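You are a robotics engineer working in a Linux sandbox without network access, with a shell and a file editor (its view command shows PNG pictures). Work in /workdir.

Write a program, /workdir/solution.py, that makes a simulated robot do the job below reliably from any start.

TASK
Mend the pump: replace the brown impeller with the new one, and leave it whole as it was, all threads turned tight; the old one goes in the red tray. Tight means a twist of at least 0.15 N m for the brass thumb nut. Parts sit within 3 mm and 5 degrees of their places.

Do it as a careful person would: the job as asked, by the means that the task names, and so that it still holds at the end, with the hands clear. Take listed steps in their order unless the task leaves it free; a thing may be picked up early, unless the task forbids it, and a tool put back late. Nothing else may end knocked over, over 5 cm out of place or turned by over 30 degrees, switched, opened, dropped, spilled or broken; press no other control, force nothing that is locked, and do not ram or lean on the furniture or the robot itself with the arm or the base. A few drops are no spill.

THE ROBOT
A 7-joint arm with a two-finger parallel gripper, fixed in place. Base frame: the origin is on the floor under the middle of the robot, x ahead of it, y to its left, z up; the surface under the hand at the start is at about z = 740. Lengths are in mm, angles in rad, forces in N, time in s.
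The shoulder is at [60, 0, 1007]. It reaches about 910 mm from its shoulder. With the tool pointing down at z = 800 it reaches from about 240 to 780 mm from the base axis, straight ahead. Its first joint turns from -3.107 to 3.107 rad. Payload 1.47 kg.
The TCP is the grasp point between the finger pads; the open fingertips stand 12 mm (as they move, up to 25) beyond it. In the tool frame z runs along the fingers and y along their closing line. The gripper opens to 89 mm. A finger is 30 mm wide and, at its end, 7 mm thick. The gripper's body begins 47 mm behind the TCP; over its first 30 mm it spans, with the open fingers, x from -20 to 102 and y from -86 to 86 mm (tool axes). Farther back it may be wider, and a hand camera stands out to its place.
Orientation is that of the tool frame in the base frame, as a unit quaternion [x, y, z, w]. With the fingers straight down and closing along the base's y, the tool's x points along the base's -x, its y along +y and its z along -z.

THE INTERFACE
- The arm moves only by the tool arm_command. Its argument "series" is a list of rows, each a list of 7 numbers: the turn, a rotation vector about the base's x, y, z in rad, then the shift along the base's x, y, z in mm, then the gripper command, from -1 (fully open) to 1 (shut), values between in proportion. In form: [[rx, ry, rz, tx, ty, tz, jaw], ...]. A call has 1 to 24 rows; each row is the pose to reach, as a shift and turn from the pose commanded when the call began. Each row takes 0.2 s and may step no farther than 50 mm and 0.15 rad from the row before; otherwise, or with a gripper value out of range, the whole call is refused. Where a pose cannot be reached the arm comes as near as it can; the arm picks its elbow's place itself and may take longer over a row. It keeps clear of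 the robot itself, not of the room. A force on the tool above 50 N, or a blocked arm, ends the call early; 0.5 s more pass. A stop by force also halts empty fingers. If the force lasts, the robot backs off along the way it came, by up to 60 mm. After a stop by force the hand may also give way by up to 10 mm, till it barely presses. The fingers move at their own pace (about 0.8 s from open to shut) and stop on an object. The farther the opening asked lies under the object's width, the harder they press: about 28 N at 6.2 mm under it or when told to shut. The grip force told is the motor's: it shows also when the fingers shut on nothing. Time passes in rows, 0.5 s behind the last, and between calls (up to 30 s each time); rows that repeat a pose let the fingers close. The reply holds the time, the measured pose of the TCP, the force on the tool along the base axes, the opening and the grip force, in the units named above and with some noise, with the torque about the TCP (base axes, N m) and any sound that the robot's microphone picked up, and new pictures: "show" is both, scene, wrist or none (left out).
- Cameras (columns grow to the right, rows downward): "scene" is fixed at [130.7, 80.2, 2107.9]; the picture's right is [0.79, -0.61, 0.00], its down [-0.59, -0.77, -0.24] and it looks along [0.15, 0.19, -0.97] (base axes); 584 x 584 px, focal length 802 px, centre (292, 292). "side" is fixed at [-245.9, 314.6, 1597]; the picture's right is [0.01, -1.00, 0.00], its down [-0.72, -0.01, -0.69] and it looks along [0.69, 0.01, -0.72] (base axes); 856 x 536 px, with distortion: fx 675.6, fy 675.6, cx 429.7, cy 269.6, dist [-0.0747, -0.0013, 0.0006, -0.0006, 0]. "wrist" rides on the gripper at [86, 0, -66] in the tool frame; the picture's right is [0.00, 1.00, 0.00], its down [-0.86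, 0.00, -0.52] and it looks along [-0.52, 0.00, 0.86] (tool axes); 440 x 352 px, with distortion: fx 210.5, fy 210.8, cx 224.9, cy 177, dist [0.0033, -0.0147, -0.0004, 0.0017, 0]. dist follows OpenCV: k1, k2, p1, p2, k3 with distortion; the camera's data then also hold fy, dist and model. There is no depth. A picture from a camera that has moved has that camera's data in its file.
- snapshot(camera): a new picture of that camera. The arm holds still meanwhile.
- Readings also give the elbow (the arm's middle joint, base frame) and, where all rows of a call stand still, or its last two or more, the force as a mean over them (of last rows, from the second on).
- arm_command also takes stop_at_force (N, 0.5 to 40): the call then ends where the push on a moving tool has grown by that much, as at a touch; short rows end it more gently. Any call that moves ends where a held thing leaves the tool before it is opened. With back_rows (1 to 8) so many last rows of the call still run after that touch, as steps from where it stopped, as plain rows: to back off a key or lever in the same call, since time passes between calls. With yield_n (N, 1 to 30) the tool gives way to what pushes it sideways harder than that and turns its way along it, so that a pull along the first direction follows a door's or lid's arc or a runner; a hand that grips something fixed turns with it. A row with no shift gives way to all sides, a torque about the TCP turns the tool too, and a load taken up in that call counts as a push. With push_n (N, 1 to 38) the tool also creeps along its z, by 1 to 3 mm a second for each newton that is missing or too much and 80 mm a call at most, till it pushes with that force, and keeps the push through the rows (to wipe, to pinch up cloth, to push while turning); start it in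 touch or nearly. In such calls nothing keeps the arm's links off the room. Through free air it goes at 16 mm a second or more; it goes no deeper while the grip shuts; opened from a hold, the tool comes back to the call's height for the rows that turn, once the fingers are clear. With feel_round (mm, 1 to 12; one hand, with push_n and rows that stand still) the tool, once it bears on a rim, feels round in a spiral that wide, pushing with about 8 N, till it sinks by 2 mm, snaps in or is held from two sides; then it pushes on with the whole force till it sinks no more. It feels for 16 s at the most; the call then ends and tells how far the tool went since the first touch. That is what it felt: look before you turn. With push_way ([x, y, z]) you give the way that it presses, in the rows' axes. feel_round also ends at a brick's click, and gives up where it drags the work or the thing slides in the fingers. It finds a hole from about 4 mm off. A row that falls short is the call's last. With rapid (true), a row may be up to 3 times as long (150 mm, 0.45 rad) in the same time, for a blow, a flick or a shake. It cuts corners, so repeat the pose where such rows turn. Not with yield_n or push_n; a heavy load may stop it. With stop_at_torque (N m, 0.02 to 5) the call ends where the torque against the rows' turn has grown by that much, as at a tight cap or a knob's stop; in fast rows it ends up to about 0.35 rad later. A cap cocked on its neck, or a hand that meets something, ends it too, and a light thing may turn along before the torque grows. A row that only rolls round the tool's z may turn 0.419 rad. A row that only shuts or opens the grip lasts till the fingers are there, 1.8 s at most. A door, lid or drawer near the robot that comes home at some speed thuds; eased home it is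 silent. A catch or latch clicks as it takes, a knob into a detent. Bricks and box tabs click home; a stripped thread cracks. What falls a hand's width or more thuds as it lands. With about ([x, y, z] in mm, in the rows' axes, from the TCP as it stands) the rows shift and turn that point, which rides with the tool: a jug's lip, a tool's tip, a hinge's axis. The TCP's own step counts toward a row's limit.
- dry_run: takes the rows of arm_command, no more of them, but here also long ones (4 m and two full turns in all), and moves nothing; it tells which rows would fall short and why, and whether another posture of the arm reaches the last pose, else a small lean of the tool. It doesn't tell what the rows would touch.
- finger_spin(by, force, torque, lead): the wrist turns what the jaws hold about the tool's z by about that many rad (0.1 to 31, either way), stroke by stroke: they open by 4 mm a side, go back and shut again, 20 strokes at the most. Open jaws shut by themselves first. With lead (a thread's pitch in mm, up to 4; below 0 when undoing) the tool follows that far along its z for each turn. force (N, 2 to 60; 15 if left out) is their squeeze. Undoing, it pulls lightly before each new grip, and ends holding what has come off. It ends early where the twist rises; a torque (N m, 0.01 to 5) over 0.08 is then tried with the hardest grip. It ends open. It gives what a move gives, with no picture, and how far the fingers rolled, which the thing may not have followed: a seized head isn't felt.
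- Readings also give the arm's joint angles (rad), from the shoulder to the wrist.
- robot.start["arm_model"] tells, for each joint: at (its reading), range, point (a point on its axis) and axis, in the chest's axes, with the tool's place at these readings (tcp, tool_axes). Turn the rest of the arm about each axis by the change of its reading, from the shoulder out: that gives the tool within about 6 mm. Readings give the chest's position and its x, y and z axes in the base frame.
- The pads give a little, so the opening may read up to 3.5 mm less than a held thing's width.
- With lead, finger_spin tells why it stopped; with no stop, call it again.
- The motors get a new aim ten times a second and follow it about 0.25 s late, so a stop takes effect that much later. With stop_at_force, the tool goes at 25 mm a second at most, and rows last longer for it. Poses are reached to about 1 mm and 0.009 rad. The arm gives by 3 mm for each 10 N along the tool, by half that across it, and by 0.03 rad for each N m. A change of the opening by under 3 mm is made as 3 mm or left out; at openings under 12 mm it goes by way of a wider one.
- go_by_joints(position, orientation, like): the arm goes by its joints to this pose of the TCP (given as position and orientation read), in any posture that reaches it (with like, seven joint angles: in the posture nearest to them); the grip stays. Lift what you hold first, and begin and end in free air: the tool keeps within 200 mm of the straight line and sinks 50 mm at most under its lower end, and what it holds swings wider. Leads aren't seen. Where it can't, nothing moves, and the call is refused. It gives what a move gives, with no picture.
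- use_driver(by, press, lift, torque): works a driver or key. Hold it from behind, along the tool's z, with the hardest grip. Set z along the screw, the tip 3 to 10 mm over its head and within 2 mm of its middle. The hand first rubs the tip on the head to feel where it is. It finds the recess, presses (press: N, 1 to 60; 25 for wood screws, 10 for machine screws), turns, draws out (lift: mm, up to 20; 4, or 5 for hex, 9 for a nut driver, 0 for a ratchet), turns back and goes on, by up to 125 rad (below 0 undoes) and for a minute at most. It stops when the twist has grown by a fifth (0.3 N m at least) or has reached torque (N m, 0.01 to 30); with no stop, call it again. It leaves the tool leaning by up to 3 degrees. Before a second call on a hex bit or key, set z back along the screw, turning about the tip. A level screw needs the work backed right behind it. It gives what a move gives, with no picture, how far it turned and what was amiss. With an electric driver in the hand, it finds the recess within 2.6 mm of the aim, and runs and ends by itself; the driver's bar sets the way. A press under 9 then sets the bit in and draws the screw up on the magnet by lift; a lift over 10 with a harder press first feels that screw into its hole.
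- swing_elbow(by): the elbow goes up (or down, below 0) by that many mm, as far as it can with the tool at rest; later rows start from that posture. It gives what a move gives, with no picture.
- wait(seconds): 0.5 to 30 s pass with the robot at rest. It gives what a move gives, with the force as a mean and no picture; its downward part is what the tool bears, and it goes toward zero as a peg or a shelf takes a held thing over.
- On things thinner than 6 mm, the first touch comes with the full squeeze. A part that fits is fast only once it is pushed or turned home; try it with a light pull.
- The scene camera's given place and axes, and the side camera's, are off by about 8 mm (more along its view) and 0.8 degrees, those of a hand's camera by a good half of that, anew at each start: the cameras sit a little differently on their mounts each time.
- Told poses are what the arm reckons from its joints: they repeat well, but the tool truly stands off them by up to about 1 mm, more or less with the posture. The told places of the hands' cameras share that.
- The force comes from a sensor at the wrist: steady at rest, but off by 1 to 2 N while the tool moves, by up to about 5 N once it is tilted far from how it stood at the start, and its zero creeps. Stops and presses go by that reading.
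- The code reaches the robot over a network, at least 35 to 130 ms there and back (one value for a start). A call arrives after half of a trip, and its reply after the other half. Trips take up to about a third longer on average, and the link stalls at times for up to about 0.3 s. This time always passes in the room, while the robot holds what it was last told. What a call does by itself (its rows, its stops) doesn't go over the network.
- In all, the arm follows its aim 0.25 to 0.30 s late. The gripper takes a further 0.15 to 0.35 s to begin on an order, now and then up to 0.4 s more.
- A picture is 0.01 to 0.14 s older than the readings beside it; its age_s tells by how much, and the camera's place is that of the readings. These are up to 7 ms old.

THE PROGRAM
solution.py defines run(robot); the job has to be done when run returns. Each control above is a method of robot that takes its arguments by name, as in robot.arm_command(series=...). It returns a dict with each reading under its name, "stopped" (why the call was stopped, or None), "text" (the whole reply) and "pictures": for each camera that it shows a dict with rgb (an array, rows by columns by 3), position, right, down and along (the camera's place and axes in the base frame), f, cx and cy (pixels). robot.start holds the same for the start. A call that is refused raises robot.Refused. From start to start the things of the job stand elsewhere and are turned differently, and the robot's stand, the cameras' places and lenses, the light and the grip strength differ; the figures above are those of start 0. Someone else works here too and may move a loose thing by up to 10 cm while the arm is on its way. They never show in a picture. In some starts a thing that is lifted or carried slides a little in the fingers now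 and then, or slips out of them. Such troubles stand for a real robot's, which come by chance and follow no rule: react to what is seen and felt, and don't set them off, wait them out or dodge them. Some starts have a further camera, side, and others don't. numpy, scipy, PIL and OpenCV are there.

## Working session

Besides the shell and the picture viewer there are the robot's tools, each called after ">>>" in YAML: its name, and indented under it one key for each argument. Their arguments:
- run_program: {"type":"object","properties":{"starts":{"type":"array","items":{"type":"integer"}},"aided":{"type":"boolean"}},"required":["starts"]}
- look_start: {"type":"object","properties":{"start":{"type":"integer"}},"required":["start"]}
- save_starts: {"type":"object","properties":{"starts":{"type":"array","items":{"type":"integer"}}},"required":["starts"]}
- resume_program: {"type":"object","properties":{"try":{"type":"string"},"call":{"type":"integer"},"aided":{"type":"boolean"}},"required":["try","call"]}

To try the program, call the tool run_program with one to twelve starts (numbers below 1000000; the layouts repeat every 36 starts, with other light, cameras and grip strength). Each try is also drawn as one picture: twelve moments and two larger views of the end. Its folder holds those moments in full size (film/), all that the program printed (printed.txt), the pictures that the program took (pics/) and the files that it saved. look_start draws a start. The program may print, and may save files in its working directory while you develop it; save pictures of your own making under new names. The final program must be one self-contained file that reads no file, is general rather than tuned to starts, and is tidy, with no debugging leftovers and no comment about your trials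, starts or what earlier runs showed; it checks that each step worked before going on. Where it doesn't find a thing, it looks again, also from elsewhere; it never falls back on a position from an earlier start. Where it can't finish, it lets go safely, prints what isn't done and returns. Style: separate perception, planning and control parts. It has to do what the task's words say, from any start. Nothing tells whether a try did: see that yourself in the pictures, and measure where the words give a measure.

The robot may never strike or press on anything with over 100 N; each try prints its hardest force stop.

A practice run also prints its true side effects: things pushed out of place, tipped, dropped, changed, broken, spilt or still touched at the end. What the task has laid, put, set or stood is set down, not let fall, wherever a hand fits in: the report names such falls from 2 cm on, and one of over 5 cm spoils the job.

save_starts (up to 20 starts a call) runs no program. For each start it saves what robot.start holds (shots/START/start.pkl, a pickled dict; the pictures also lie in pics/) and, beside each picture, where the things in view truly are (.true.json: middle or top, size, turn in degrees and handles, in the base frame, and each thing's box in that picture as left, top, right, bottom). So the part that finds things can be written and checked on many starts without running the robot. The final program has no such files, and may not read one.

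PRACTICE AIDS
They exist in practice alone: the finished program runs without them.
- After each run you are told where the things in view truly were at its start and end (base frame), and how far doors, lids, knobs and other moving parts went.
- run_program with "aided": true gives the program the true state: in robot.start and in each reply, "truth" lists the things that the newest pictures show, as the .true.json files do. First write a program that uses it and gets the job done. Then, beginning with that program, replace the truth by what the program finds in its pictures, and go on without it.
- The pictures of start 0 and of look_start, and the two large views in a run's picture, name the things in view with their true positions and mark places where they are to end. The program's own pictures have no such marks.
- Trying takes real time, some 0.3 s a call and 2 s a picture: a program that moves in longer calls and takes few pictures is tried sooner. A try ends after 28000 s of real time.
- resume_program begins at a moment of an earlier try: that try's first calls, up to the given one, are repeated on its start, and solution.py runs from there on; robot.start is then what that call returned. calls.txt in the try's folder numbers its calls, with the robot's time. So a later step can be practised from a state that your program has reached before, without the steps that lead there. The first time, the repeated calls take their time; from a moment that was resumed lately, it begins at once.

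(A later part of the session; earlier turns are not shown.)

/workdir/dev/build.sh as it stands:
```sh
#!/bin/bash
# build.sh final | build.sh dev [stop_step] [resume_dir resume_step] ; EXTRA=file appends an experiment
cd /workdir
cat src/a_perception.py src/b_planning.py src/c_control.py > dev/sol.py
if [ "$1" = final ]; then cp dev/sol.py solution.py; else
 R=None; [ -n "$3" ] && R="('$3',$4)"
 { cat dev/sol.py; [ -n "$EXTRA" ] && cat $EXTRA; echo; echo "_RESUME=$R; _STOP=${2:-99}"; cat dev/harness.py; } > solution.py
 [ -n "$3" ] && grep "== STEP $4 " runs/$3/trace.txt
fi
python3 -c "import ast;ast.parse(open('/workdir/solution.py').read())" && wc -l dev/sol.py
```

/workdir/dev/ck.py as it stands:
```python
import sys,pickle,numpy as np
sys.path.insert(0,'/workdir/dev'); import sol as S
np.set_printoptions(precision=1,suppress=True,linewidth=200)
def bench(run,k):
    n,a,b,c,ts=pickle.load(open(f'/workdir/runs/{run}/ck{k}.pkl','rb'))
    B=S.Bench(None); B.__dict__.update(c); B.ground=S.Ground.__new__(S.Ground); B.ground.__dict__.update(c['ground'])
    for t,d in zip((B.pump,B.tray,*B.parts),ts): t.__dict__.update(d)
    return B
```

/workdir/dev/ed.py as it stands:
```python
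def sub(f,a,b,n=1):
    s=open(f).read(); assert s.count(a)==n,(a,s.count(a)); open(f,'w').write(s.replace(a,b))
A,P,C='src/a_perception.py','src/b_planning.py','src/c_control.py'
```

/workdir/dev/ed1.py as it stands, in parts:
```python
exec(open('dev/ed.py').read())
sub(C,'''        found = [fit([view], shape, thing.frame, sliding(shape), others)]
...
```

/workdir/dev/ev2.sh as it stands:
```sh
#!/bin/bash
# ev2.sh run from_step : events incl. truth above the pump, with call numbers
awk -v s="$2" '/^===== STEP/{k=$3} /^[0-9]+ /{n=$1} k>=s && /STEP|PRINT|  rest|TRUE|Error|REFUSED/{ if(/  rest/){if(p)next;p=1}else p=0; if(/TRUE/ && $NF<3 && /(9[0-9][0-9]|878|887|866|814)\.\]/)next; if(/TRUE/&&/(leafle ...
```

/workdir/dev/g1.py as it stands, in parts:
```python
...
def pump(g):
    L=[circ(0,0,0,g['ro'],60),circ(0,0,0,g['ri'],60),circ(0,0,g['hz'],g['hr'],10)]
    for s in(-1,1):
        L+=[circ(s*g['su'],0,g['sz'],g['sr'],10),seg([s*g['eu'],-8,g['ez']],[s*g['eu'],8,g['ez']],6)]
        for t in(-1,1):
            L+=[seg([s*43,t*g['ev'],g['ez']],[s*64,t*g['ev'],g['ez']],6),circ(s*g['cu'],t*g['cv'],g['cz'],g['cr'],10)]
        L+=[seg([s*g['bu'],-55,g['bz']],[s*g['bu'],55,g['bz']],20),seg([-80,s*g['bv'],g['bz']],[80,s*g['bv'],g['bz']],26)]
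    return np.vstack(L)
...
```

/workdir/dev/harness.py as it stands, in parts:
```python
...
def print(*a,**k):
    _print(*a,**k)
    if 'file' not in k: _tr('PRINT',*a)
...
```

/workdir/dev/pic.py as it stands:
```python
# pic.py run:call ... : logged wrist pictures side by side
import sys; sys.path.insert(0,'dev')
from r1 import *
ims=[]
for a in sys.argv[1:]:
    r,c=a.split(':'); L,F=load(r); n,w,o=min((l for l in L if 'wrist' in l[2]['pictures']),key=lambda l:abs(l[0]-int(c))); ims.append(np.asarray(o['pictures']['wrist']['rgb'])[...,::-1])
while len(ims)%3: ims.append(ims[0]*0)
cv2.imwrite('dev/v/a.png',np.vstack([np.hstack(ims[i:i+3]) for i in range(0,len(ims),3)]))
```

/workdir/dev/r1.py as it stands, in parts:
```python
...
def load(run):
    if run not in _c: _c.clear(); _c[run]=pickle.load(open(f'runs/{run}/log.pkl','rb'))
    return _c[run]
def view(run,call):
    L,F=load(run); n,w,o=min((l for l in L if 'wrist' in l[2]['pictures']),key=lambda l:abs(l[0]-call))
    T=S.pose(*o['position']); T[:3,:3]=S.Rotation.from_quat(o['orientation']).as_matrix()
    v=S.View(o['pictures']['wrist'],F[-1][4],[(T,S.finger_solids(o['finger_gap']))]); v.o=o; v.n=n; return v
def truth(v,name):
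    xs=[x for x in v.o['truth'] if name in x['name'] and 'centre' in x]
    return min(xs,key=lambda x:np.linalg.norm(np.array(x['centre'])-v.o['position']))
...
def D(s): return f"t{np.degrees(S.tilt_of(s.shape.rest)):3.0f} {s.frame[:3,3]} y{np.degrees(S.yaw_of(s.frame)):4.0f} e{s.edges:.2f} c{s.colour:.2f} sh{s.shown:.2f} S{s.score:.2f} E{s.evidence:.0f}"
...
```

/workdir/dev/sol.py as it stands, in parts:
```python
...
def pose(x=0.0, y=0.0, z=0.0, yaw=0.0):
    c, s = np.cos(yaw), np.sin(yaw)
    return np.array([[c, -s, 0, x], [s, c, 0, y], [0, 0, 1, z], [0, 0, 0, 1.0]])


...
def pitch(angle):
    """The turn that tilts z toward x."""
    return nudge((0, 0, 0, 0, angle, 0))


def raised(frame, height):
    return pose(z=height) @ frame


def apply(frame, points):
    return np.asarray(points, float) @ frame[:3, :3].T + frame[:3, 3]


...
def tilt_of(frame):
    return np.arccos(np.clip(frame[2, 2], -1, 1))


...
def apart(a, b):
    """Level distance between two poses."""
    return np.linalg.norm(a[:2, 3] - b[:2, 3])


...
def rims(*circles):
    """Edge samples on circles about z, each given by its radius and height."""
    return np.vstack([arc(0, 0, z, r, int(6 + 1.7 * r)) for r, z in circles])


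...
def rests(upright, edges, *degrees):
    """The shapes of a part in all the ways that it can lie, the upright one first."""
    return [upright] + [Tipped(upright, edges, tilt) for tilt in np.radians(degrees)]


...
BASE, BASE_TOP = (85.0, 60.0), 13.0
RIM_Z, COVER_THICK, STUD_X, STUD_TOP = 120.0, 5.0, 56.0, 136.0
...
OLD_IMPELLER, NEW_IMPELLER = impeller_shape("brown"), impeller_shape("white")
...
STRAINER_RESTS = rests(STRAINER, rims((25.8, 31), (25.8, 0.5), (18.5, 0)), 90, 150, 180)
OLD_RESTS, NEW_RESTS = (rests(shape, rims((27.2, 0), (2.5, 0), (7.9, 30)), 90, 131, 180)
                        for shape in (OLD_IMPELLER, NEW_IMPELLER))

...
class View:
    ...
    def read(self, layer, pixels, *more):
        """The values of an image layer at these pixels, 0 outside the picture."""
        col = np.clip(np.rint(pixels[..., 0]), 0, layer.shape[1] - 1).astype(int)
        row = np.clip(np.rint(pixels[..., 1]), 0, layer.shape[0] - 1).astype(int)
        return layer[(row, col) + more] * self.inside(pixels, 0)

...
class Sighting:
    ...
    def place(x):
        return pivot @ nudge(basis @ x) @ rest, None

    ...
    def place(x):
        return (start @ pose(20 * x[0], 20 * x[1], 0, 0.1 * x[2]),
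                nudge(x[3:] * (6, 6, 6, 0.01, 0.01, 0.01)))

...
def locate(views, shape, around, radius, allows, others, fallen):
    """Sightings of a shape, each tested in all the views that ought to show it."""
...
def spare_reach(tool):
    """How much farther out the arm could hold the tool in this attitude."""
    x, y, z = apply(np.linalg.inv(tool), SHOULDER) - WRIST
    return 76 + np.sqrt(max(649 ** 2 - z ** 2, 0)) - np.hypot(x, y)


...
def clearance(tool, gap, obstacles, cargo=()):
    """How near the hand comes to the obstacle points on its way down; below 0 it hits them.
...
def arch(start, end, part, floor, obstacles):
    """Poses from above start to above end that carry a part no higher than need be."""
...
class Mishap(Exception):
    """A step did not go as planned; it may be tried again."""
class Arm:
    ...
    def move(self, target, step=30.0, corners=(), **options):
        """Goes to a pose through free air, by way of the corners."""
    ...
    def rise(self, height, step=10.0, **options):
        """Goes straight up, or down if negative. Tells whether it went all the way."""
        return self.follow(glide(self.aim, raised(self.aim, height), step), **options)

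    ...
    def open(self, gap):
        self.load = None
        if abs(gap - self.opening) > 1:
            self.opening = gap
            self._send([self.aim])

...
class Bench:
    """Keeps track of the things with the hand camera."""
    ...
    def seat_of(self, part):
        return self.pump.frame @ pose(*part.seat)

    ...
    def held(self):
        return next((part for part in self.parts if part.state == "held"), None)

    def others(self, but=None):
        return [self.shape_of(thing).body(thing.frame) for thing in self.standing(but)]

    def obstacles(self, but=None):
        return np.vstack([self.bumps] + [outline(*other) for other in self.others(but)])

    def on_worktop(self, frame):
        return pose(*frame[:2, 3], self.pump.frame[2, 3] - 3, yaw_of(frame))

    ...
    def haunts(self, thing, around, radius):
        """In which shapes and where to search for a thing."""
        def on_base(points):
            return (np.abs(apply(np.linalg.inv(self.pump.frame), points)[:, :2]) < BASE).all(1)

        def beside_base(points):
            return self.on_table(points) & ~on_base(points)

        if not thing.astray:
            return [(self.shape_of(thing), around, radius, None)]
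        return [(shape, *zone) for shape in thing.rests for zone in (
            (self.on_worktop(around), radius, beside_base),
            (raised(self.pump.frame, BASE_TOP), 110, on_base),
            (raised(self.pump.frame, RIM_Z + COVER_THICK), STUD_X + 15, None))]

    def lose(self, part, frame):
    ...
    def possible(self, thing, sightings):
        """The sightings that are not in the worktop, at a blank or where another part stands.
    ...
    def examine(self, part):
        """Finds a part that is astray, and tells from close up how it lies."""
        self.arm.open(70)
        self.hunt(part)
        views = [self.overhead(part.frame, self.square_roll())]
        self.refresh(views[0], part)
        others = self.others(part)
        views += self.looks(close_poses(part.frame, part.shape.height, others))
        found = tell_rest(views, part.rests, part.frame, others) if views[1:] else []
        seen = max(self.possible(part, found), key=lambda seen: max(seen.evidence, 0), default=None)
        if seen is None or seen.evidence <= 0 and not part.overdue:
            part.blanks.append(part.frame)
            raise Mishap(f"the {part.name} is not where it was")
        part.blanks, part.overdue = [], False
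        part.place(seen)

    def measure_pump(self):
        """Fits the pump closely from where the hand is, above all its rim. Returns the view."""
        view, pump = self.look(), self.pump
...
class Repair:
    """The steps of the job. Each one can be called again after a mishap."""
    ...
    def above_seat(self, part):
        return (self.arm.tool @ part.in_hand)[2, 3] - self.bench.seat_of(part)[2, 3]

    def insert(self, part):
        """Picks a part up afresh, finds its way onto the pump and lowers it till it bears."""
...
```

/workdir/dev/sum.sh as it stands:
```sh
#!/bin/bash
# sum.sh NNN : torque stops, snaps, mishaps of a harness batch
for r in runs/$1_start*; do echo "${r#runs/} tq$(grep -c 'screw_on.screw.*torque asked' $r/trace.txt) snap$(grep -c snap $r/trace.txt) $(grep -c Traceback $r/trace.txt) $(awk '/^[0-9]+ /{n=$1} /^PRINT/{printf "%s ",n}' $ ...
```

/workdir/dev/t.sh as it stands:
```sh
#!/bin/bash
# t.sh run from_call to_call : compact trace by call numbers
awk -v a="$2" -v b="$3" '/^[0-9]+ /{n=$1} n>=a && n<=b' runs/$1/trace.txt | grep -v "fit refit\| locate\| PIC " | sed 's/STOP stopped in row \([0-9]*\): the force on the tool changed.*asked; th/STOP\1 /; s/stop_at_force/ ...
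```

```bash
cd /workdir && python3 - <<'E'
exec(open('dev/ed.py').read())
sub(A,'''OLD_RESTS, NEW_RESTS = (rests(shape, rims((27.2, 0), (2.5, 0), (7.9, 30)), 90, 131, 180)
                        for shape in (OLD_IMPELLER, NEW_IMPELLER))''','''OLD_RESTS, NEW_RESTS = (rests(shape, rims((27.2, 0), (2.5, 0), (7.9, 30)), 26, 47, 90, 131, 180)
                        for shape in (OLD_IMPELLER, NEW_IMPELLER))''')
sub(C,'''        return [(shape, *zone) for shape in thing.rests for zone in (
            (self.on_worktop(around), radius, beside_base),
            (raised(self.pump.frame, BASE_TOP), 110, on_base),
            (raised(self.pump.frame, RIM_Z + COVER_THICK), STUD_X + 15, None))]
''','''        zones = [(self.on_worktop(around), radius, beside_base),
                 (raised(self.pump.frame, BASE_TOP), 110, on_base),
                 (raised(self.pump.frame, RIM_Z + COVER_THICK), STUD_X + 15, None)]
        if self.cover.state != "fitted":
            zones.append((self.seat_of(self.new), 30, None))
        return [(shape, *zone) for shape in thing.rests for zone in zones]
''')
sub(C,'''        """Finds a part that is astray, and tells from close up how it lies."""
''','''        """Finds a part that is astray, and tells from close up how it lies.

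        One that only leans gets its upright shape and a tilted pose.
        """
''')
sub(C,'''        part.blanks, part.overdue = [], False
        part.place(seen)
''','''        part.blanks, part.overdue = [], False
        part.place(seen)
        if tilt_of(part.shape.rest) < np.radians(50):
            part.shape, part.frame = part.rests[0], part.frame @ part.shape.rest
''')
E
dev/build.sh final; cat > dev/s12.py <<'E'
# s12.py run step part from : the hunt's best candidates
import sys,time; sys.path.insert(0,'dev')
from r1 import *
from ck import bench
run,k,name,a=sys.argv[1:5]; B=bench(run,int(k)); part={'strainer':B.strainer,'brown':B.old,'new':B.new,'nut0':B.nuts[0],'nut1':B.nuts[1]}[name]
part.state,part.astray='loose',True
L,F=load(run); calls=[l[0] for l in L if int(a)<=l[0] and 'wrist' in l[2]['pictures']][:3]; V=[view(run,c) for c in calls]
x=[truth(v,name[:3] if 'nut' in name else name) for v in V if any(name in t['name'] for t in v.o['truth'])][0]; print(run,name,x['centre'],x['yaw'],x.get('tilt'))
part.frame=S.pose(x['centre'][0]+10,x['centre'][1]-20,743); t=time.time()
found=[seen for haunt in B.haunts(part,part.frame,200) for seen in S.locate(V,*haunt,B.others(part),True)]
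for s in B.possible(part,found)[:3]: print('  ',D(s),f'd {np.linalg.norm(s.frame[:2,3]-x["centre"][:2]):.0f}')
print(f'{time.time()-t:.0f}s')
E
for r in runs/046_start*; do awk -v r=${r#runs/} '/^===== STEP/{k=$3} /^[0-9]+ /{n=$1} /^PRINT.*DROP/ && (k==6||k==7){print r,k,(k==6?"brown":"new"),n}' $r/trace.txt; done > dev/v/cases.txt; cat dev/v/cases.txt | xargs -P2 -L1 sh -c 'python3 dev/s12.py $0 $1 $2 $3 > dev/v/c_$0_$2.txt 2>&1'; cat dev/v/c_046*.txt
```

```text
1877 dev/sol.py
046_start150 brown [333.0, 595.0, 881.0] -43.0 55
   t 47 [333.9 594.  854. ] y 136 e0.79 c0.72 sh0.89 S0.66 E13 d 1
   t 90 [333.9 573.2 760.1] y 130 e0.74 c1.00 sh0.33 S0.55 E6 d 22
   t 47 [350.4 590.9 852.3] y  27 e0.51 c0.77 sh0.91 S0.44 E-14 d 18
18s
046_start151 brown [363.0, 506.0, 761.0] 33.0 131
   t131 [363.9 506.  743. ] y-105 e0.94 c0.97 sh0.84 S0.92 E73 d 1
   t 90 [350.  618.9 757.9] y-135 e0.84 c0.77 sh0.86 S0.54 E14 d 114
   t 90 [337.7 631.  758.6] y-135 e0.76 c0.83 sh0.83 S0.51 E10 d 128
15s
046_start151 new [356.0, 507.0, 761.0] -89.0 0
   t  0 [356.8 506.7 745.5] y -29 e0.85 c1.00 sh0.77 S0.85 E72 d 1
   t 26 [359.9 501.7 730.9] y -61 e0.55 c1.00 sh0.79 S0.55 E-1 d 7
   t131 [360.1 506.9 737.9] y -39 e0.52 c0.99 sh0.66 S0.52 E-5 d 4
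32s
046_start152 brown [463.0, 404.0, 779.0] -43.0 2
   t  0 [464.3 403.7 761.4] y  17 e0.72 c0.98 sh0.92 S0.71 E46 d 1
   t  0 [464.4 403.7 762. ] y -43 e0.75 c0.87 sh0.95 S0.69 E29 d 1
   t180 [464.3 403.7 733.6] y   0 e0.68 c0.92 sh0.90 S0.65 E17 d 1
17s
046_start152 new [405.0, 444.0, 884.0] -40.0 5
   t  0 [405.  445.5 867.2] y -40 e0.84 c1.00 sh0.93 S0.84 E57 d 1
   t  0 [405.  445.5 867.2] y -40 e0.84 c1.00 sh0.93 S0.84 E57 d 1
   t  0 [405.  445.5 867.2] y -40 e0.84 c1.00 sh0.93 S0.84 E57 d 1
37s
046_start153 brown [301.0, 553.0, 883.0] -60.0 22
   t 26 [299.9 555.9 858. ] y 131 e0.78 c0.83 sh0.94 S0.70 E21 d 3
   t 47 [251.9 548.6 759. ] y  71 e0.93 c1.00 sh0.28 S0.61 E5 d 49
   t180 [248.9 544.4 759.8] y -45 e0.78 c1.00 sh0.27 S0.51 E2 d 53
16s
046_start154 brown [423.0, 403.0, 761.0] 44.0 131
   t131 [424.2 402.  742.9] y 136 e0.89 c0.98 sh0.89 S0.88 E69 d 2
   t 90 [407.5 445.6 757.8] y 135 e0.56 c0.97 sh0.71 S0.55 E0 d 45
   t 90 [387.7 453.8 751. ] y 127 e0.53 c0.90 sh0.44 S0.50 E-4 d 62
13s
046_start154 new [383.0, 378.0, 761.0] -38.0 131
   t131 [383.7 377.  743.4] y   3 e0.93 c0.99 sh0.95 S0.92 E84 d 1
   t 47 [366.6 208.3 747.7] y-134 e0.56 c1.00 sh1.10 S0.56 E2 d 171
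   t131 [376.6 207.2 747.4] y  41 e0.49 c1.00 sh1.07 S0.49 E-14 d 171
27s
046_start155 brown [280.0, 497.0, 773.0] -44.0 29
   t 26 [277.6 497.2 746.9] y -49 e0.67 c0.84 sh0.73 S0.60 E8 d 2
   t 26 [278.7 496.6 746.1] y -44 e0.65 c0.80 sh0.82 S0.57 E3 d 1
   t  0 [271.3 499.2 742.6] y  23 e0.50 c1.00 sh0.53 S0.50 E-6 d 9
13s
046_start156 brown [408.0, 515.0, 773.0] -41.0 30
   t 26 [408.1 514.9 745.9] y-135 e0.82 c0.93 sh0.91 S0.78 E46 d 0
   t 90 [376.3 558.  756.5] y 135 e0.68 c0.94 sh0.74 S0.66 E15 d 53
   t 90 [389.3 600.2 758.4] y-134 e0.74 c0.90 sh0.46 S0.53 E7 d 87
14s
046_start156 new [338.0, 603.0, 884.0] 144.0 6
   t  0 [337.1 603.4 867.5] y -37 e0.92 c1.00 sh0.95 S0.92 E75 d 1
   t  0 [337.1 603.4 867.4] y -37 e0.92 c1.00 sh0.95 S0.92 E75 d 1
   t  0 [337.1 603.4 867.5] y -37 e0.92 c1.00 sh0.95 S0.92 E75 d 1
38s
046_start157 new [406.0, 511.0, 884.0] 128.0 5
   t  0 [406.5 511.7 866.9] y -52 e0.86 c1.00 sh0.94 S0.86 E61 d 1
   t  0 [406.5 511.7 866.9] y -52 e0.86 c1.00 sh0.94 S0.86 E61 d 1
   t180 [406.8 512.4 838.3] y -45 e0.78 c1.00 sh1.03 S0.78 E30 d 2
35s
```

```bash
cd /workdir && cat > dev/x_fall.py <<'E'
_rng=np.random.default_rng(int(__import__('time').time()*1000)%100000)
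_trav=Bench.travel; _cnt={}; _left={}
def _travel(self,target):
    arm,part=self.arm,self.held()
    if part is self.old and not part.astray and apart(arm.aim,target)>60 and id(part) not in _cnt:
        cs=arch(arm.aim,target,part,self.pump.frame[2,3]+30,self.obstacles())
        near=[i for i,c in enumerate(cs) if apart(c,self.pump.frame)<125 and i>0]
        if near:
            _cnt[id(part)]=1; i=_rng.choice(near[:1]*2+near); arm.move(cs[i],12,cs[:i],stop_at_force=12)
            t=cs[i]@pitch(_rng.uniform(-.2,.2))
            if clearance(t,part.open_gap,self.obstacles())>8 and spare_reach(t)>15: arm.move(t,12,stop_at_force=12)
            arm.open(part.open_gap); raise Mishap(f'DROP {np.rint(apply(np.linalg.inv(self.pump.frame),arm.aim[:3,3]))}')
    _trav(self,target)
Bench.travel=_travel
_leave=Repair.leave
def _lv(self,part,proud):
    b=self.bench
    if part is not b.cover and id(part) not in _left:
        _left[id(part)]=1
        if _rng.random()<(.5 if part in b.nuts else .35):
            a=_rng.uniform(0,6.28); d=_rng.uniform(3,8) if part in b.nuts else _rng.uniform(8,35)
            self.arm.rise(part.entry+4-self.above_seat(part),1.5); self.arm.move(pose(d*np.cos(a),d*np.sin(a))@self.arm.aim,3)
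            print(f'ASIDE {part.name} {d:.0f}')
    _leave(self,part,proud)
Repair.leave=_lv
E
EXTRA=dev/x_fall.py dev/build.sh dev; cp -r src src_051
```

```text
1877 dev/sol.py
```

>>> run_program:
  starts: [160,161,162,163,164,165,166,167]
  aided: true

```text
start 160: the program ran to its end; ended at 2756 s after 962 calls; force stops 1, the hardest at 50 N; side effects: none; picture: runs/051_start160/film.png
truly, at the start (base frame, mm): grey pump cover middle [392.0, 534.0, 878.0], turned -45.0 degrees; new impeller middle [433.0, 344.0, 761.0], turned -118.0 degrees; brass thumb nut middle [353.0, 573.0, 878.0], turned -45.0 degrees; brass thumb nut middle [432.0, 494.0, 878.0], turned -45.0 degrees; black strainer middle [392.0, 534.0, 887.0], turned -45.0 degrees; pump scrap top [562.0, 449.0, 750.0], turned -45.0 degrees
truly, at the end (base frame, mm): grey pump cover middle [390.0, 518.0, 878.0], turned -47.0 degrees; new impeller middle [389.0, 518.0, 867.0], turned -128.0 degrees; brass thumb nut middle [417.0, 725.0, 751.0], turned 39.0 degrees; brass thumb nut middle [473.0, 401.0, 753.0], turned 134.0 degrees; black strainer middle [609.0, 314.0, 756.0], turned 36.0 degrees; brown impeller middle [564.0, 448.0, 765.0], turned 135.0 degrees; pump scrap top [562.0, 449.0, 750.0], turned -45.0 degrees; blue cooler pump middle [396.0, 524.0, 814.0], turned -47.0 degrees; grey tray middle [420.0, 505.0, 747.0], turned -45.0 degrees; pump leaflet middle [601.0, 713.0, 873.0], turned -43.0 degrees; red tray middle [562.0, 449.0, 755.0], turned -45.0 degrees
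While trying to put the brown impeller in the red tray: DROP [ 10.   0. 199.].
While trying to put the brown impeller in the red tray: the brown impeller is not where it was.
While trying to put the brown impeller in the red tray: the brown impeller is not where it was.
While trying to put the brown impeller in the red tray: the brown impeller is not where it was.
While trying to put the brown impeller in the red tray: the hand met something on its way.
While trying to press on the new impeller: the new impeller is not where it was.
ASIDE new impeller 12
ASIDE thumb nut 7
While trying to screw on the second nut: the fingers closed to 10.8 mm, not on the part.
While trying to screw on the second nut: the fingers met something on their way to the thumb nut.
While trying to screw on the second nut: the fingers met something on their way to the thumb nut.
While trying to screw on the second nut: the fingers met something on their way to the thumb nut.
While trying to screw on the second nut: the fingers met something on their way to the thumb nut.
While trying to screw on the second nut: the fingers met something on their way to the thumb nut.
While trying to screw on the second nut: the fingers met something on their way to the thumb nut.
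While trying to screw on the second nut: the fingers met something on their way to the thumb nut.
While trying to screw on the second nut: the thumb nut is not where it was.
While trying to screw on the second nut: the thumb nut is not where it was.
While trying to screw on the second nut: the thumb nut is not where it was.
While trying to screw on the second nut: the thumb nut is not to be seen.
While trying to screw on the second nut: the thumb nut is not where it was.
While trying to screw on the second nut: the fingers met something on their way to the thumb nut.
While trying to screw on the second nut: the fingers met something on their way to the thumb nut.
While trying to screw on the second nut: the fingers met something on their way to the thumb nut.
Not done: screw on the second nut; screw on the first nut; put the pump back in its place; press on the strainer; see that the brown impeller is in the red tray

start 161: the program ran to its end; ended at 2067 s after 605 calls; force stops 0; side effects: none; picture: runs/051_start161/film.png
truly, at the start (base frame, mm): grey pump cover middle [392.0, 534.0, 878.0], turned -45.0 degrees; new impeller middle [503.0, 365.0, 761.0], turned -25.0 degrees; brass thumb nut middle [353.0, 573.0, 878.0], turned -45.0 degrees; brass thumb nut middle [432.0, 494.0, 878.0], turned -45.0 degrees; black strainer middle [392.0, 534.0, 887.0], turned -45.0 degrees; pump scrap top [562.0, 449.0, 750.0], turned -45.0 degrees; blue cooler pump middle [399.0, 540.0, 814.0], turned -45.0 degrees; grey tray middle [421.0, 506.0, 747.0], turned -45.0 degrees
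truly, at the end (base frame, mm): grey pump cover middle [401.0, 528.0, 878.0], turned -48.0 degrees; new impeller middle [400.0, 529.0, 866.0], turned -48.0 degrees; brass thumb nut middle [363.0, 570.0, 878.0], turned 114.0 degrees; brass thumb nut middle [438.0, 487.0, 878.0], turned -145.0 degrees; black strainer middle [401.0, 528.0, 887.0], turned -52.0 degrees; brown impeller middle [565.0, 449.0, 765.0], turned -45.0 degrees; pump scrap top [563.0, 450.0, 750.0], turned -45.0 degrees; red tray middle [563.0, 450.0, 755.0], turned -45.0 degrees; blue cooler pump middle [407.0, 535.0, 814.0], turned -48.0 degrees; grey tray middle [421.0, 506.0, 747.0], turned -45.0 degrees; pump leaflet middle [624.0, 724.0, 873.0], turned -40.0 degrees
While trying to put the brown impeller in the red tray: DROP [ 29.   0. 200.].
While trying to press on the new impeller: the new impeller does not go down.
ASIDE thumb nut 8
While trying to screw on the first nut: the fingers closed to 10.8 mm, not on the part.
ASIDE strainer 15

start 162: the program ran to its end; ended at 2040 s after 591 calls; force stops 0; side effects: none; picture: runs/051_start162/film.png
truly, at the start (base frame, mm): grey pump cover middle [251.0, 605.0, 878.0], turned -45.0 degrees; new impeller middle [360.0, 405.0, 761.0], turned 91.0 degrees; brass thumb nut middle [211.0, 644.0, 878.0], turned -45.0 degrees; brass thumb nut middle [291.0, 565.0, 878.0], turned -45.0 degrees; black strainer middle [251.0, 605.0, 887.0], turned -45.0 degrees; pump scrap top [421.0, 520.0, 750.0], turned -45.0 degrees
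truly, at the end (base frame, mm): grey pump cover middle [253.0, 604.0, 878.0], turned -46.0 degrees; new impeller middle [254.0, 604.0, 866.0], turned 72.0 degrees; brass thumb nut middle [215.0, 644.0, 878.0], turned 104.0 degrees; brass thumb nut middle [293.0, 564.0, 878.0], turned 12.0 degrees; black strainer middle [253.0, 604.0, 887.0], turned -41.0 degrees; brown impeller middle [431.0, 511.0, 765.0], turned -45.0 degrees; pump scrap top [422.0, 520.0, 750.0], turned -45.0 degrees; red tray middle [422.0, 520.0, 755.0], turned -45.0 degrees; blue cooler pump middle [260.0, 610.0, 814.0], turned -46.0 degrees; grey tray middle [280.0, 577.0, 747.0], turned -45.0 degrees; pump leaflet middle [513.0, 791.0, 873.0], turned -44.0 degrees
While trying to take off the cover: the part slipped out of the fingers.
While trying to take off the cover: the cover is not where it was.
While trying to put the brown impeller in the red tray: DROP [ 99.   0. 200.].
ASIDE thumb nut 7
While trying to screw on the first nut: the fingers closed to 10.8 mm, not on the part.

start 163: the program ran to its end; ended at 1478 s after 514 calls; force stops 0; side effects: none; picture: runs/051_start163/film.png
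truly, at the start (base frame, mm): grey pump cover middle [357.0, 499.0, 878.0], turned -45.0 degrees; new impeller middle [478.0, 327.0, 761.0], turned -124.0 degrees; brass thumb nut middle [317.0, 538.0, 878.0], turned -45.0 degrees; brass thumb nut middle [397.0, 459.0, 878.0], turned -45.0 degrees; black strainer middle [357.0, 499.0, 887.0], turned -45.0 degrees; pump scrap top [527.0, 414.0, 750.0], turned -45.0 degrees; blue cooler pump middle [363.0, 505.0, 814.0], turned -45.0 degrees; grey tray middle [385.0, 470.0, 747.0], turned -45.0 degrees; red tray middle [527.0, 414.0, 755.0], turned -45.0 degrees
truly, at the end (base frame, mm): grey pump cover middle [353.0, 501.0, 878.0], turned -46.0 degrees; new impeller middle [354.0, 502.0, 866.0], turned -46.0 degrees; brass thumb nut middle [315.0, 542.0, 878.0], turned 116.0 degrees; brass thumb nut middle [389.0, 480.0, 882.0], turned -138.0 degrees; black strainer middle [390.0, 339.0, 762.0], turned -125.0 degrees; brown impeller middle [526.0, 413.0, 765.0], turned 15.0 degrees; pump scrap top [527.0, 414.0, 750.0], turned -45.0 degrees; blue cooler pump middle [361.0, 508.0, 814.0], turned -46.0 degrees; grey tray middle [385.0, 471.0, 747.0], turned -45.0 degrees; red tray middle [527.0, 414.0, 755.0], turned -45.0 degrees; pump leaflet middle [593.0, 708.0, 873.0], turned -48.0 degrees
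While trying to put the brown impeller in the red tray: DROP [ 10.   0. 199.].
While trying to press on the new impeller: the new impeller is not where it was.
ASIDE thumb nut 4
While trying to screw on the first nut: the fingers met something on their way to the thumb nut.
While trying to screw on the first nut: the fingers met something on their way to the thumb nut.
While trying to screw on the first nut: the fingers met something on their way to the thumb nut.
While trying to screw on the first nut: the fingers met something on their way to the thumb nut.
While trying to screw on the first nut: the fingers met something on their way to the thumb nut.
While trying to screw on the first nut: the fingers met something on their way to the thumb nut.
While trying to screw on the first nut: the fingers met something on their way to the thumb nut.
While trying to screw on the first nut: the fingers met something on their way to the thumb nut.
While trying to screw on the first nut: the fingers met something on their way to the thumb nut.
While trying to screw on the first nut: the fingers met something on their way to the thumb nut.
While trying to screw on the first nut: the fingers met something on their way to the thumb nut.
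While trying to screw on the first nut: the fingers met something on their way to the thumb nut.
While trying to screw on the first nut: the fingers met something on their way to the thumb nut.
While trying to screw on the first nut: the fingers met something on their way to the thumb nut.
While trying to screw on the first nut: the fingers met something on their way to the thumb nut.
While trying to screw on the first nut: the fingers met something on their way to the thumb nut.
Not done: screw on the first nut; put the pump back in its place; press on the strainer; see that the brown impeller is in the red tray

start 164: the program ran to its end; ended at 2251 s after 666 calls; force stops 0; side effects: none; picture: runs/051_start164/film.png
truly, at the start (base frame, mm): grey pump cover middle [428.0, 569.0, 878.0], turned -45.0 degrees; new impeller middle [552.0, 389.0, 761.0], turned -156.0 degrees; brass thumb nut middle [388.0, 609.0, 878.0], turned -45.0 degrees; brass thumb nut middle [467.0, 530.0, 878.0], turned -45.0 degrees; black strainer middle [428.0, 569.0, 887.0], turned -45.0 degrees; pump scrap top [598.0, 484.0, 750.0], turned -45.0 degrees
truly, at the end (base frame, mm): grey pump cover middle [430.0, 571.0, 878.0], turned -45.0 degrees; new impeller middle [429.0, 570.0, 866.0], turned -165.0 degrees; brass thumb nut middle [390.0, 610.0, 878.0], turned -68.0 degrees; brass thumb nut middle [469.0, 530.0, 878.0], turned 93.0 degrees; black strainer middle [430.0, 571.0, 887.0], turned -45.0 degrees; brown impeller middle [593.0, 479.0, 765.0], turned 132.0 degrees; pump scrap top [598.0, 485.0, 750.0], turned -45.0 degrees; red tray middle [598.0, 485.0, 755.0], turned -45.0 degrees; blue cooler pump middle [436.0, 576.0, 814.0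], turned -45.0 degrees; grey tray middle [457.0, 542.0, 747.0], turned -45.0 degrees; pump leaflet middle [659.0, 760.0, 873.0], turned -46.0 degrees
While trying to put the brown impeller in the red tray: DROP [ 10.   0. 199.].
While trying to screw on the second nut: the thumb nut is not where it was.
While trying to screw on the second nut: the part slipped out of the fingers.
ASIDE thumb nut 6
While trying to screw on the first nut: the fingers closed to 10.8 mm, not on the part.
While trying to screw on the first nut: the fingers closed to 0.0 mm, not on the part.
While trying to screw on the first nut: the part slipped out of the fingers.

start 165: the program ran to its end; ended at 2021 s after 722 calls; force stops 0; side effects: none; picture: runs/051_start165/film.png
truly, at the start (base frame, mm): grey pump cover middle [286.0, 569.0, 878.0], turned -45.0 degrees; new impeller middle [353.0, 433.0, 761.0], turned -109.0 degrees; brass thumb nut middle [247.0, 609.0, 878.0], turned -45.0 degrees; brass thumb nut middle [326.0, 530.0, 878.0], turned -45.0 degrees; black strainer middle [286.0, 569.0, 887.0], turned -45.0 degrees; pump scrap top [456.0, 484.0, 750.0], turned -45.0 degrees; blue cooler pump middle [293.0, 576.0, 814.0], turned -45.0 degrees; grey tray middle [315.0, 541.0, 747.0], turned -45.0 degrees
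truly, at the end (base frame, mm): grey pump cover middle [286.0, 573.0, 878.0], turned -47.0 degrees; new impeller middle [286.0, 574.0, 866.0], turned -107.0 degrees; brass thumb nut middle [365.0, 769.0, 747.0], turned -148.0 degrees; brass thumb nut middle [334.0, 374.0, 753.0], turned 157.0 degrees; black strainer middle [131.0, 598.0, 762.0], turned 35.0 degrees; brown impeller middle [455.0, 485.0, 765.0], turned -161.0 degrees; pump scrap top [456.0, 485.0, 750.0], turned -45.0 degrees; red tray middle [456.0, 485.0, 755.0], turned -45.0 degrees
While trying to put the brown impeller in the red tray: DROP [106.  -0. 199.].
While trying to put the brown impeller in the red tray: the brown impeller is not where it was.
ASIDE thumb nut 7
While trying to screw on the second nut: the fingers closed to 10.9 mm, not on the part.
While trying to screw on the second nut: the thumb nut is not to be seen.
While trying to screw on the second nut: the thumb nut is not to be seen.
While trying to screw on the second nut: the thumb nut is not to be seen.
While trying to screw on the second nut: the thumb nut is not to be seen.
While trying to screw on the second nut: the thumb nut is not where it was.
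While trying to screw on the second nut: the thumb nut is not where it was.
While trying to screw on the second nut: the thumb nut is not to be seen.
While trying to screw on the second nut: the thumb nut is not where it was.
While trying to screw on the second nut: the thumb nut is not where it was.
While trying to screw on the second nut: the thumb nut is not to be seen.
While trying to screw on the second nut: the thumb nut is not to be seen.
While trying to screw on the second nut: the thumb nut is not to be seen.
While trying to screw on the second nut: the thumb nut is not to be seen.
While trying to screw on the second nut: the thumb nut is not to be seen.
While trying to screw on the second nut: the thumb nut is not to be seen.
Not done: screw on the second nut; screw on the first nut; put the pump back in its place; press on the strainer; see that the brown impeller is in the red tray

start 166: the program ran to its end; ended at 2233 s after 665 calls; force stops 0; side effects: none; picture: runs/051_start166/film.png
truly, at the start (base frame, mm): grey pump cover middle [286.0, 569.0, 878.0], turned -45.0 degrees; new impeller middle [395.0, 358.0, 761.0], turned -76.0 degrees; brass thumb nut middle [247.0, 609.0, 878.0], turned -45.0 degrees; brass thumb nut middle [326.0, 530.0, 878.0], turned -45.0 degrees; black strainer middle [286.0, 569.0, 887.0], turned -45.0 degrees; pump scrap top [456.0, 484.0, 750.0], turned -45.0 degrees
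truly, at the end (base frame, mm): grey pump cover middle [287.0, 568.0, 878.0], turned -45.0 degrees; new impeller middle [287.0, 567.0, 866.0], turned -105.0 degrees; brass thumb nut middle [247.0, 607.0, 878.0], turned -51.0 degrees; brass thumb nut middle [326.0, 528.0, 878.0], turned 40.0 degrees; black strainer middle [287.0, 568.0, 887.0], turned -45.0 degrees; brown impeller middle [457.0, 485.0, 765.0], turned -165.0 degrees; pump scrap top [456.0, 485.0, 750.0], turned -45.0 degrees; red tray middle [456.0, 485.0, 755.0], turned -45.0 degrees; blue cooler pump middle [293.0, 574.0, 814.0], turned -45.0 degrees; grey tray middle [315.0, 541.0, 747.0], turned -45.0 degrees; pump leaflet middle [504.0, 757.0, 873.0], turned -41.0 degrees
While trying to put the brown impeller in the red tray: DROP [ 76.   1. 199.].
ASIDE thumb nut 4
While trying to screw on the second nut: the fingers closed to 10.8 mm, not on the part.
ASIDE thumb nut 3
While trying to screw on the first nut: the fingers closed to 10.8 mm, not on the part.

start 167: the program ran to its end; ended at 1853 s after 527 calls; force stops 0; side effects: none; picture: runs/051_start167/film.png
truly, at the start (base frame, mm): grey pump cover middle [428.0, 499.0, 878.0], turned -45.0 degrees; new impeller middle [491.0, 300.0, 761.0], turned 27.0 degrees; brass thumb nut middle [388.0, 538.0, 878.0], turned -45.0 degrees; brass thumb nut middle [467.0, 459.0, 878.0], turned -45.0 degrees; black strainer middle [428.0, 499.0, 887.0], turned -45.0 degrees; pump scrap top [598.0, 414.0, 750.0], turned -45.0 degrees; blue cooler pump middle [434.0, 505.0, 814.0], turned -45.0 degrees; grey tray middle [456.0, 470.0, 747.0], turned -45.0 degrees
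truly, at the end (base frame, mm): grey pump cover middle [426.0, 506.0, 878.0], turned -45.0 degrees; new impeller middle [427.0, 505.0, 866.0], turned 15.0 degrees; brass thumb nut middle [387.0, 544.0, 878.0], turned 117.0 degrees; brass thumb nut middle [466.0, 465.0, 878.0], turned -61.0 degrees; black strainer middle [426.0, 506.0, 887.0], turned 26.0 degrees; brown impeller middle [598.0, 416.0, 765.0], turned -45.0 degrees; pump scrap top [598.0, 415.0, 750.0], turned -45.0 degrees; red tray middle [598.0, 415.0, 755.0], turned -45.0 degrees; blue cooler pump middle [433.0, 511.0, 814.0], turned -45.0 degrees; grey tray middle [456.0, 472.0, 747.0], turned -45.0 degrees; pump leaflet middle [666.0, 711.0, 873.0], turned -49.0 degrees
While trying to put the brown impeller in the red tray: DROP [ 57.  -0. 199.].
ASIDE new impeller 33
While trying to press on the new impeller: the new impeller was not felt.
ASIDE strainer 30
While trying to press on the strainer: the strainer was not felt.
```

```bash
cd /workdir && dev/build.sh final && dev/sum.sh 051; for s in 160 163 165; do echo "#### $s"; dev/ev2.sh 051_start$s 9 | cut -c1-1500 | head -4; done; grep -h -A0 "screw_on.push" -A1 runs/051_start*/trace.txt | grep above_seat | awk '{printf "%s ",$4}'
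```

```text
1877 dev/sol.py
051_start160 tq0 snap0 0 133 151 183 215 250 329 378 432 442 482 508 534 574 614 676 703 723 751 785 811 839 879 919 959 959 
051_start161 tq2 snap2 0 133 260 396 406 590 
051_start162 tq2 snap2 0 119 137 185 368 378 
051_start163 tq1 snap1 0 135 214 337 346 357 368 379 390 401 412 423 434 445 456 467 478 489 500 511 511 
051_start164 tq2 snap2 0 134 263 296 377 387 441 508 
051_start165 tq0 snap1 0 134 185 298 309 335 361 387 413 447 475 501 535 563 589 615 641 667 693 719 719 
051_start166 tq2 snap2 0 133 316 326 454 464 
051_start167 tq2 snap2 0 134 194 199 365 370 
#### 160

STEP 9 screw on the second nut  | TRUE nut [349 554 899] 136.0 0 |432:PRINT ASIDE thumb nut 7 | TRUE nut [417 725 752] 39.0 90 |442: the fingers closed to 10.8 mm, not on the part. |476: rest t90 [415.0 722.2 740.7] yaw=129.7 tilt=18.3 S=0.6 E=13 |482: MET |502: rest t90 [414.7 722.2 740.8] yaw=129.7 tilt=18.3 S=0.6 E=20 |508: MET |528: rest t90 [415 722.2 740.9] yaw=129.4 tilt=18.3 S=0.6 E=13 |534: MET |568: rest t90 [414.9 722.1 740.7] yaw=129.7 tilt=18.3 S=0.6 E=11 |574: MET |608: rest t90 [415.0 722.3 740.4] yaw=129.8 tilt=18.3 S=0.6 E=15 |614: MET |648: rest t0 [418.2 729.1 740.1] yaw=130.4 tilt=17.6 S=0.5 E=0 |676: MET |696: rest t90 [414.7 722.1 739.9] yaw=129.3 tilt=18.3 S=0.6 E=15 |703: MET |723: rest t0 [420.6 725.8 738.1] yaw=128.2 tilt=18.2 S=0.5 E=-4 |723: NW |751: NW |785: NW |811: the thumb nut is not to be seen. |839: NW |873: rest t90 [415.0 722.0 740.0] yaw=130.0 tilt=18.3 S=0.6 E=10 |879: MET |913: rest t90 [417.4 724.6 739.8] yaw=129.2 tilt=0.0 S=0.6 E=16 |919: MET |953: rest t90 [414.9 722.2 739.9 ] yaw=129.5 tilt=18.3 S=0.6 E=17 |959: MET |959:PRINT Not done: screw on the second nut; screw on the first nut; put the pump back in its place;
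STEP 99 draw the hand clear 
#### 163

STEP 9 screw on the second nut  | TRUE nut [316 542 899] 132.0 0 | TRUE nut [317 541 884] 132.0 0
STEP 10 screw on the first nut  | TRUE nut [209 507 753] 132.0 0 | TRUE nut [394 463 899] 132.0 1 |337:PRINT ASIDE thumb nut 4 | TRUE nut [384 476 883] -135.0 90 |346: MET |357: MET |368: MET |379: MET |390: MET |401: MET |412: MET |423: MET |434: MET |445: MET |456: MET |467: MET |478: MET |489: MET |500: MET |511: MET |511:PRINT Not done: screw on the first nut; put the pump back in its place; press on the strainer; s
STEP 99 draw the hand clear 
#### 165

STEP 9 screw on the second nut  | TRUE nut [247 613 898] 132.0 0 |298:PRINT ASIDE thumb nut 7 | TRUE nut [365 769 747] -148.0 0 |309: the fingers closed to 10.9 mm, not on the part. |335: the thumb nut is not to be seen. |361: the thumb nut is not to be seen. |387: the thumb nut is not to be seen. |413: the thumb nut is not to be seen. |447: rest t0 [606.5 571.1 747.0] yaw=128.8 tilt=0.9 S=0.1 E=-35 |447: NW |475: NW |501: the thumb nut is not to be seen. |535: rest t0 [551.2 659.9 748.2] yaw=-42.0 tilt=0.5 S=0.1 E=-34 |535: NW |563: NW |589: the thumb nut is not to be seen. |615: the thumb nut is not to be seen. |641: the thumb nut is not to be seen. |667: the thumb nut is not to be seen. |693: the thumb nut is not to be seen. |719: the thumb nut is not to be seen. |719:PRINT Not done: screw on the second nut; screw on the first nut; put the pump back in its place;
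STEP 99 draw the hand clear 
6.95 6.77 6.9 6.51 5.36 6.86 6.87 6.81 6.42 6.3 6.12 6.38 7.06 5.48 6.43 6.25 6.48 6.94 7.32 
```

```bash
cd /workdir && python3 dev/pic.py 051_start160:468 051_start160:472 051_start160:476 051_start163:343 051_start163:351 051_start165:315; W=190 dev/t.sh 051_start160 378 395 | head -40; grep -n "== STEP" runs/051_start160/trace.txt | tail -5
```

```text
378 press_on.move n=2 p=[395.1,522.1,911.5] r=56.9 F=[-0.2,0.7,0.2] g=15.6/28.3 q=0.81,0.24,0.0 
PRINT ASIDE new impeller 12
379 leave.open n=1 p=[395.0,522.2,911.8] r=56.9 F=[-0.2,0.6,0.4] g=28.4/0.0 q=0.81,0.24,0.0 
380 leave.rise n=8 p=[394.7,522.6,951.7] r=56.9 tl=0.6 F=[-0.5,0.5,0.6] g=28.4/0.0 q=0.82,0.25,0.0 
381 press_on.open n=1 p=[394.7,522.7,951.8] r=56.9 tl=0.6 F=[-0.4,0.6,0.5] g=0.0/22.6 q=0.82,0.25,0.0 
382 press_on.move n=6 p=[394.4,533.7,917.9] r=45.5 F=[-0.3,0.7,0.5] g=0.0/22.9 q=0.86,0.21,0.2 {saf: 8} 
383 touch.rise n=16 p=[394.9,534.5,915.1] r=45.5 F=[-0.1,1.1,1.4] g=0.0/22.8 q=0.86,0.21,0.2 {saf: 3.0} STOP7 e commanded pose now lies on the ro 
384 press_on.push n=12 p=[397.4,535.3,911.4] r=45.4 tl=0.9 F=[1.7,1.0,12.3] g=0.0/22.9 q=0.85,0.21,0.2 {push_n: 12} 
385 press_on.push n=12 p=[398.5,537.4,907.9] r=45.4 tl=1.2 F=[1.1,0.0,24.7] g=0.0/21.8 q=0.86,0.21,0.2 {push_n: 25} 
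386 press_on.push n=12 p=[400.8,542.9,902.7] r=45.4 tl=2.5 F=[5.2,8.1,36.7] g=0.0/21.7 q=0.86,0.21,0.2 {push_n: 38} 
387 press_on.rise n=22 p=[398.7,544.4,891.1] r=45.4 tl=2.0 F=[-0.2,0.3,0.1] g=0.0/22.8 q=0.86,0.21,0.3 STOP stopped in row 11: the force on the tool passed its limit at 50 N (the readings ar
388 press_on.settle n=6 p=[399.4,543.0,971.9] r=45.3 tl=2.5 F=[-0.5,0.6,0.5] g=0.0/23.0 q=0.87,0.22,0.29,the hardest at 50 N
389 settle.straighten n=0 p=[397.0,542.0,968.0] r=45.3 F=[-0.7,0.4,0.5] g=0.0/22.6 q=1.01,0.00,0.22,the hardest at 50 N
===== STEP 8 put on the cover after call 389 real 1910s
390 travel.move n=4 p=[351.5,491.2,928.5] r=45.3 F=[-0.7,0.8,0.4] g=0.0/22.4 q=1.02,0.02,0.25,the hardest at 50 N
 TRUE new impeller [388. 515. 867.] -127.0 0
 TRUE blue cooler pump [395. 521. 814.] -46.0 0
 spot red tray t0 [565.0 448.9 741.8] yaw=-44.7 tilt=0.0 e=0.7 c=0.8 sh=0.3 S=0.6 d=1.3
 spot thumb nut t0 [473.4 401.9 746.3 ] yaw=-44.9 tilt=0.0 e=0.8 c=1.0 sh=0.8 S=0.8 d=0.6
 spot thumb nut t0 [285. 633.4 745.7] yaw=-90.6 tilt=0.0 e=0.9 c=1.0 sh=0.8 S=0.9 d=0.5
 spot cover t0 [173.8 669.9 739.6 ] yaw=35.0 tilt=0.0 e=0.8 c=1.0 sh=0.8 S=0.8 d=0.8
 spot brown impeller t0 [561.6 450.0 751.8] yaw=139.0 tilt=0.0 e=0.7 c=0.4 sh=0.5 S=0.5 d=3.5
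 spot pump t0 [388.4 514.4 745.3 ] yaw=-45.6 tilt=0.0 e=0.6 c=0.9 sh=0.7 S=0.6 d=20.3
392 travel.move n=3 p=[345.7,472.3,928.0] r=44.3 F=[-0.3,0.9,0.5] g=0.0/22.6 q=1.01,0.01,0.26,the hardest at 50 N
 spot red tray t0 [563.5 447.2 741.8] yaw=-44.9 tilt=0.0 e=1.0 c=0.8 sh=0.3 S=0.9 d=0.9
 spot thumb nut t0 [473.7 401.8 746.3 ] yaw=-44.9 tilt=0.0 e=0.8 c=1.0 sh=0.8 S=0.8 d=0.7
 spot thumb nut t0 [285.2 633.3 745.7 ] yaw=-90.6 tilt=0.0 e=0.9 c=0.9 sh=0.8 S=0.9 d=0.4
 spot cover t0 [174.1 669.9 739.6 ] yaw=35.0 tilt=0.0 e=0.9 c=1.0 sh=0.5 S=0.9 d=1.1
 spot brown impeller t0 [565.3 447.9 748.8] yaw=134.6 tilt=0.0 e=0.7 c=0.3 sh=0.3 S=0.4 d=0.7
 spot pump t0 [388.6 514.5 745.3 ] yaw=-45.6 tilt=0.0 e=0.7 c=0.8 sh=0.7 S=0.6 d=0.2
394 travel.move n=8 p=[130.4,628.6,928.5] r=44.3 F=[-0.4,1.0,0.7] g=0.0/22.9 q=1.35,0.15,0.74,the hardest at 50 N
 spot thumb nut t0 [284.0 633.3 745.7 ] yaw=-90.6 tilt=0.0 e=0.8 c=0.2 sh=0.8 S=0.4 d=1.3
 spot cover t0 [172.9 669.9 739.6 ] yaw=35.0 tilt=0.0 e=0.9 c=1.0 sh=1.0 S=0.9 d=0.1
193:===== STEP 6 put the brown impeller in the red tray after call 120 real 932s
560:===== STEP 7 press on the new impeller after call 322 real 1715s
684:===== STEP 8 put on the cover after call 389 real 1910s
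732:===== STEP 9 screw on the second nut after call 411 real 1959s
1706:===== STEP 99 draw the hand clear after call 959 real 3283s
```

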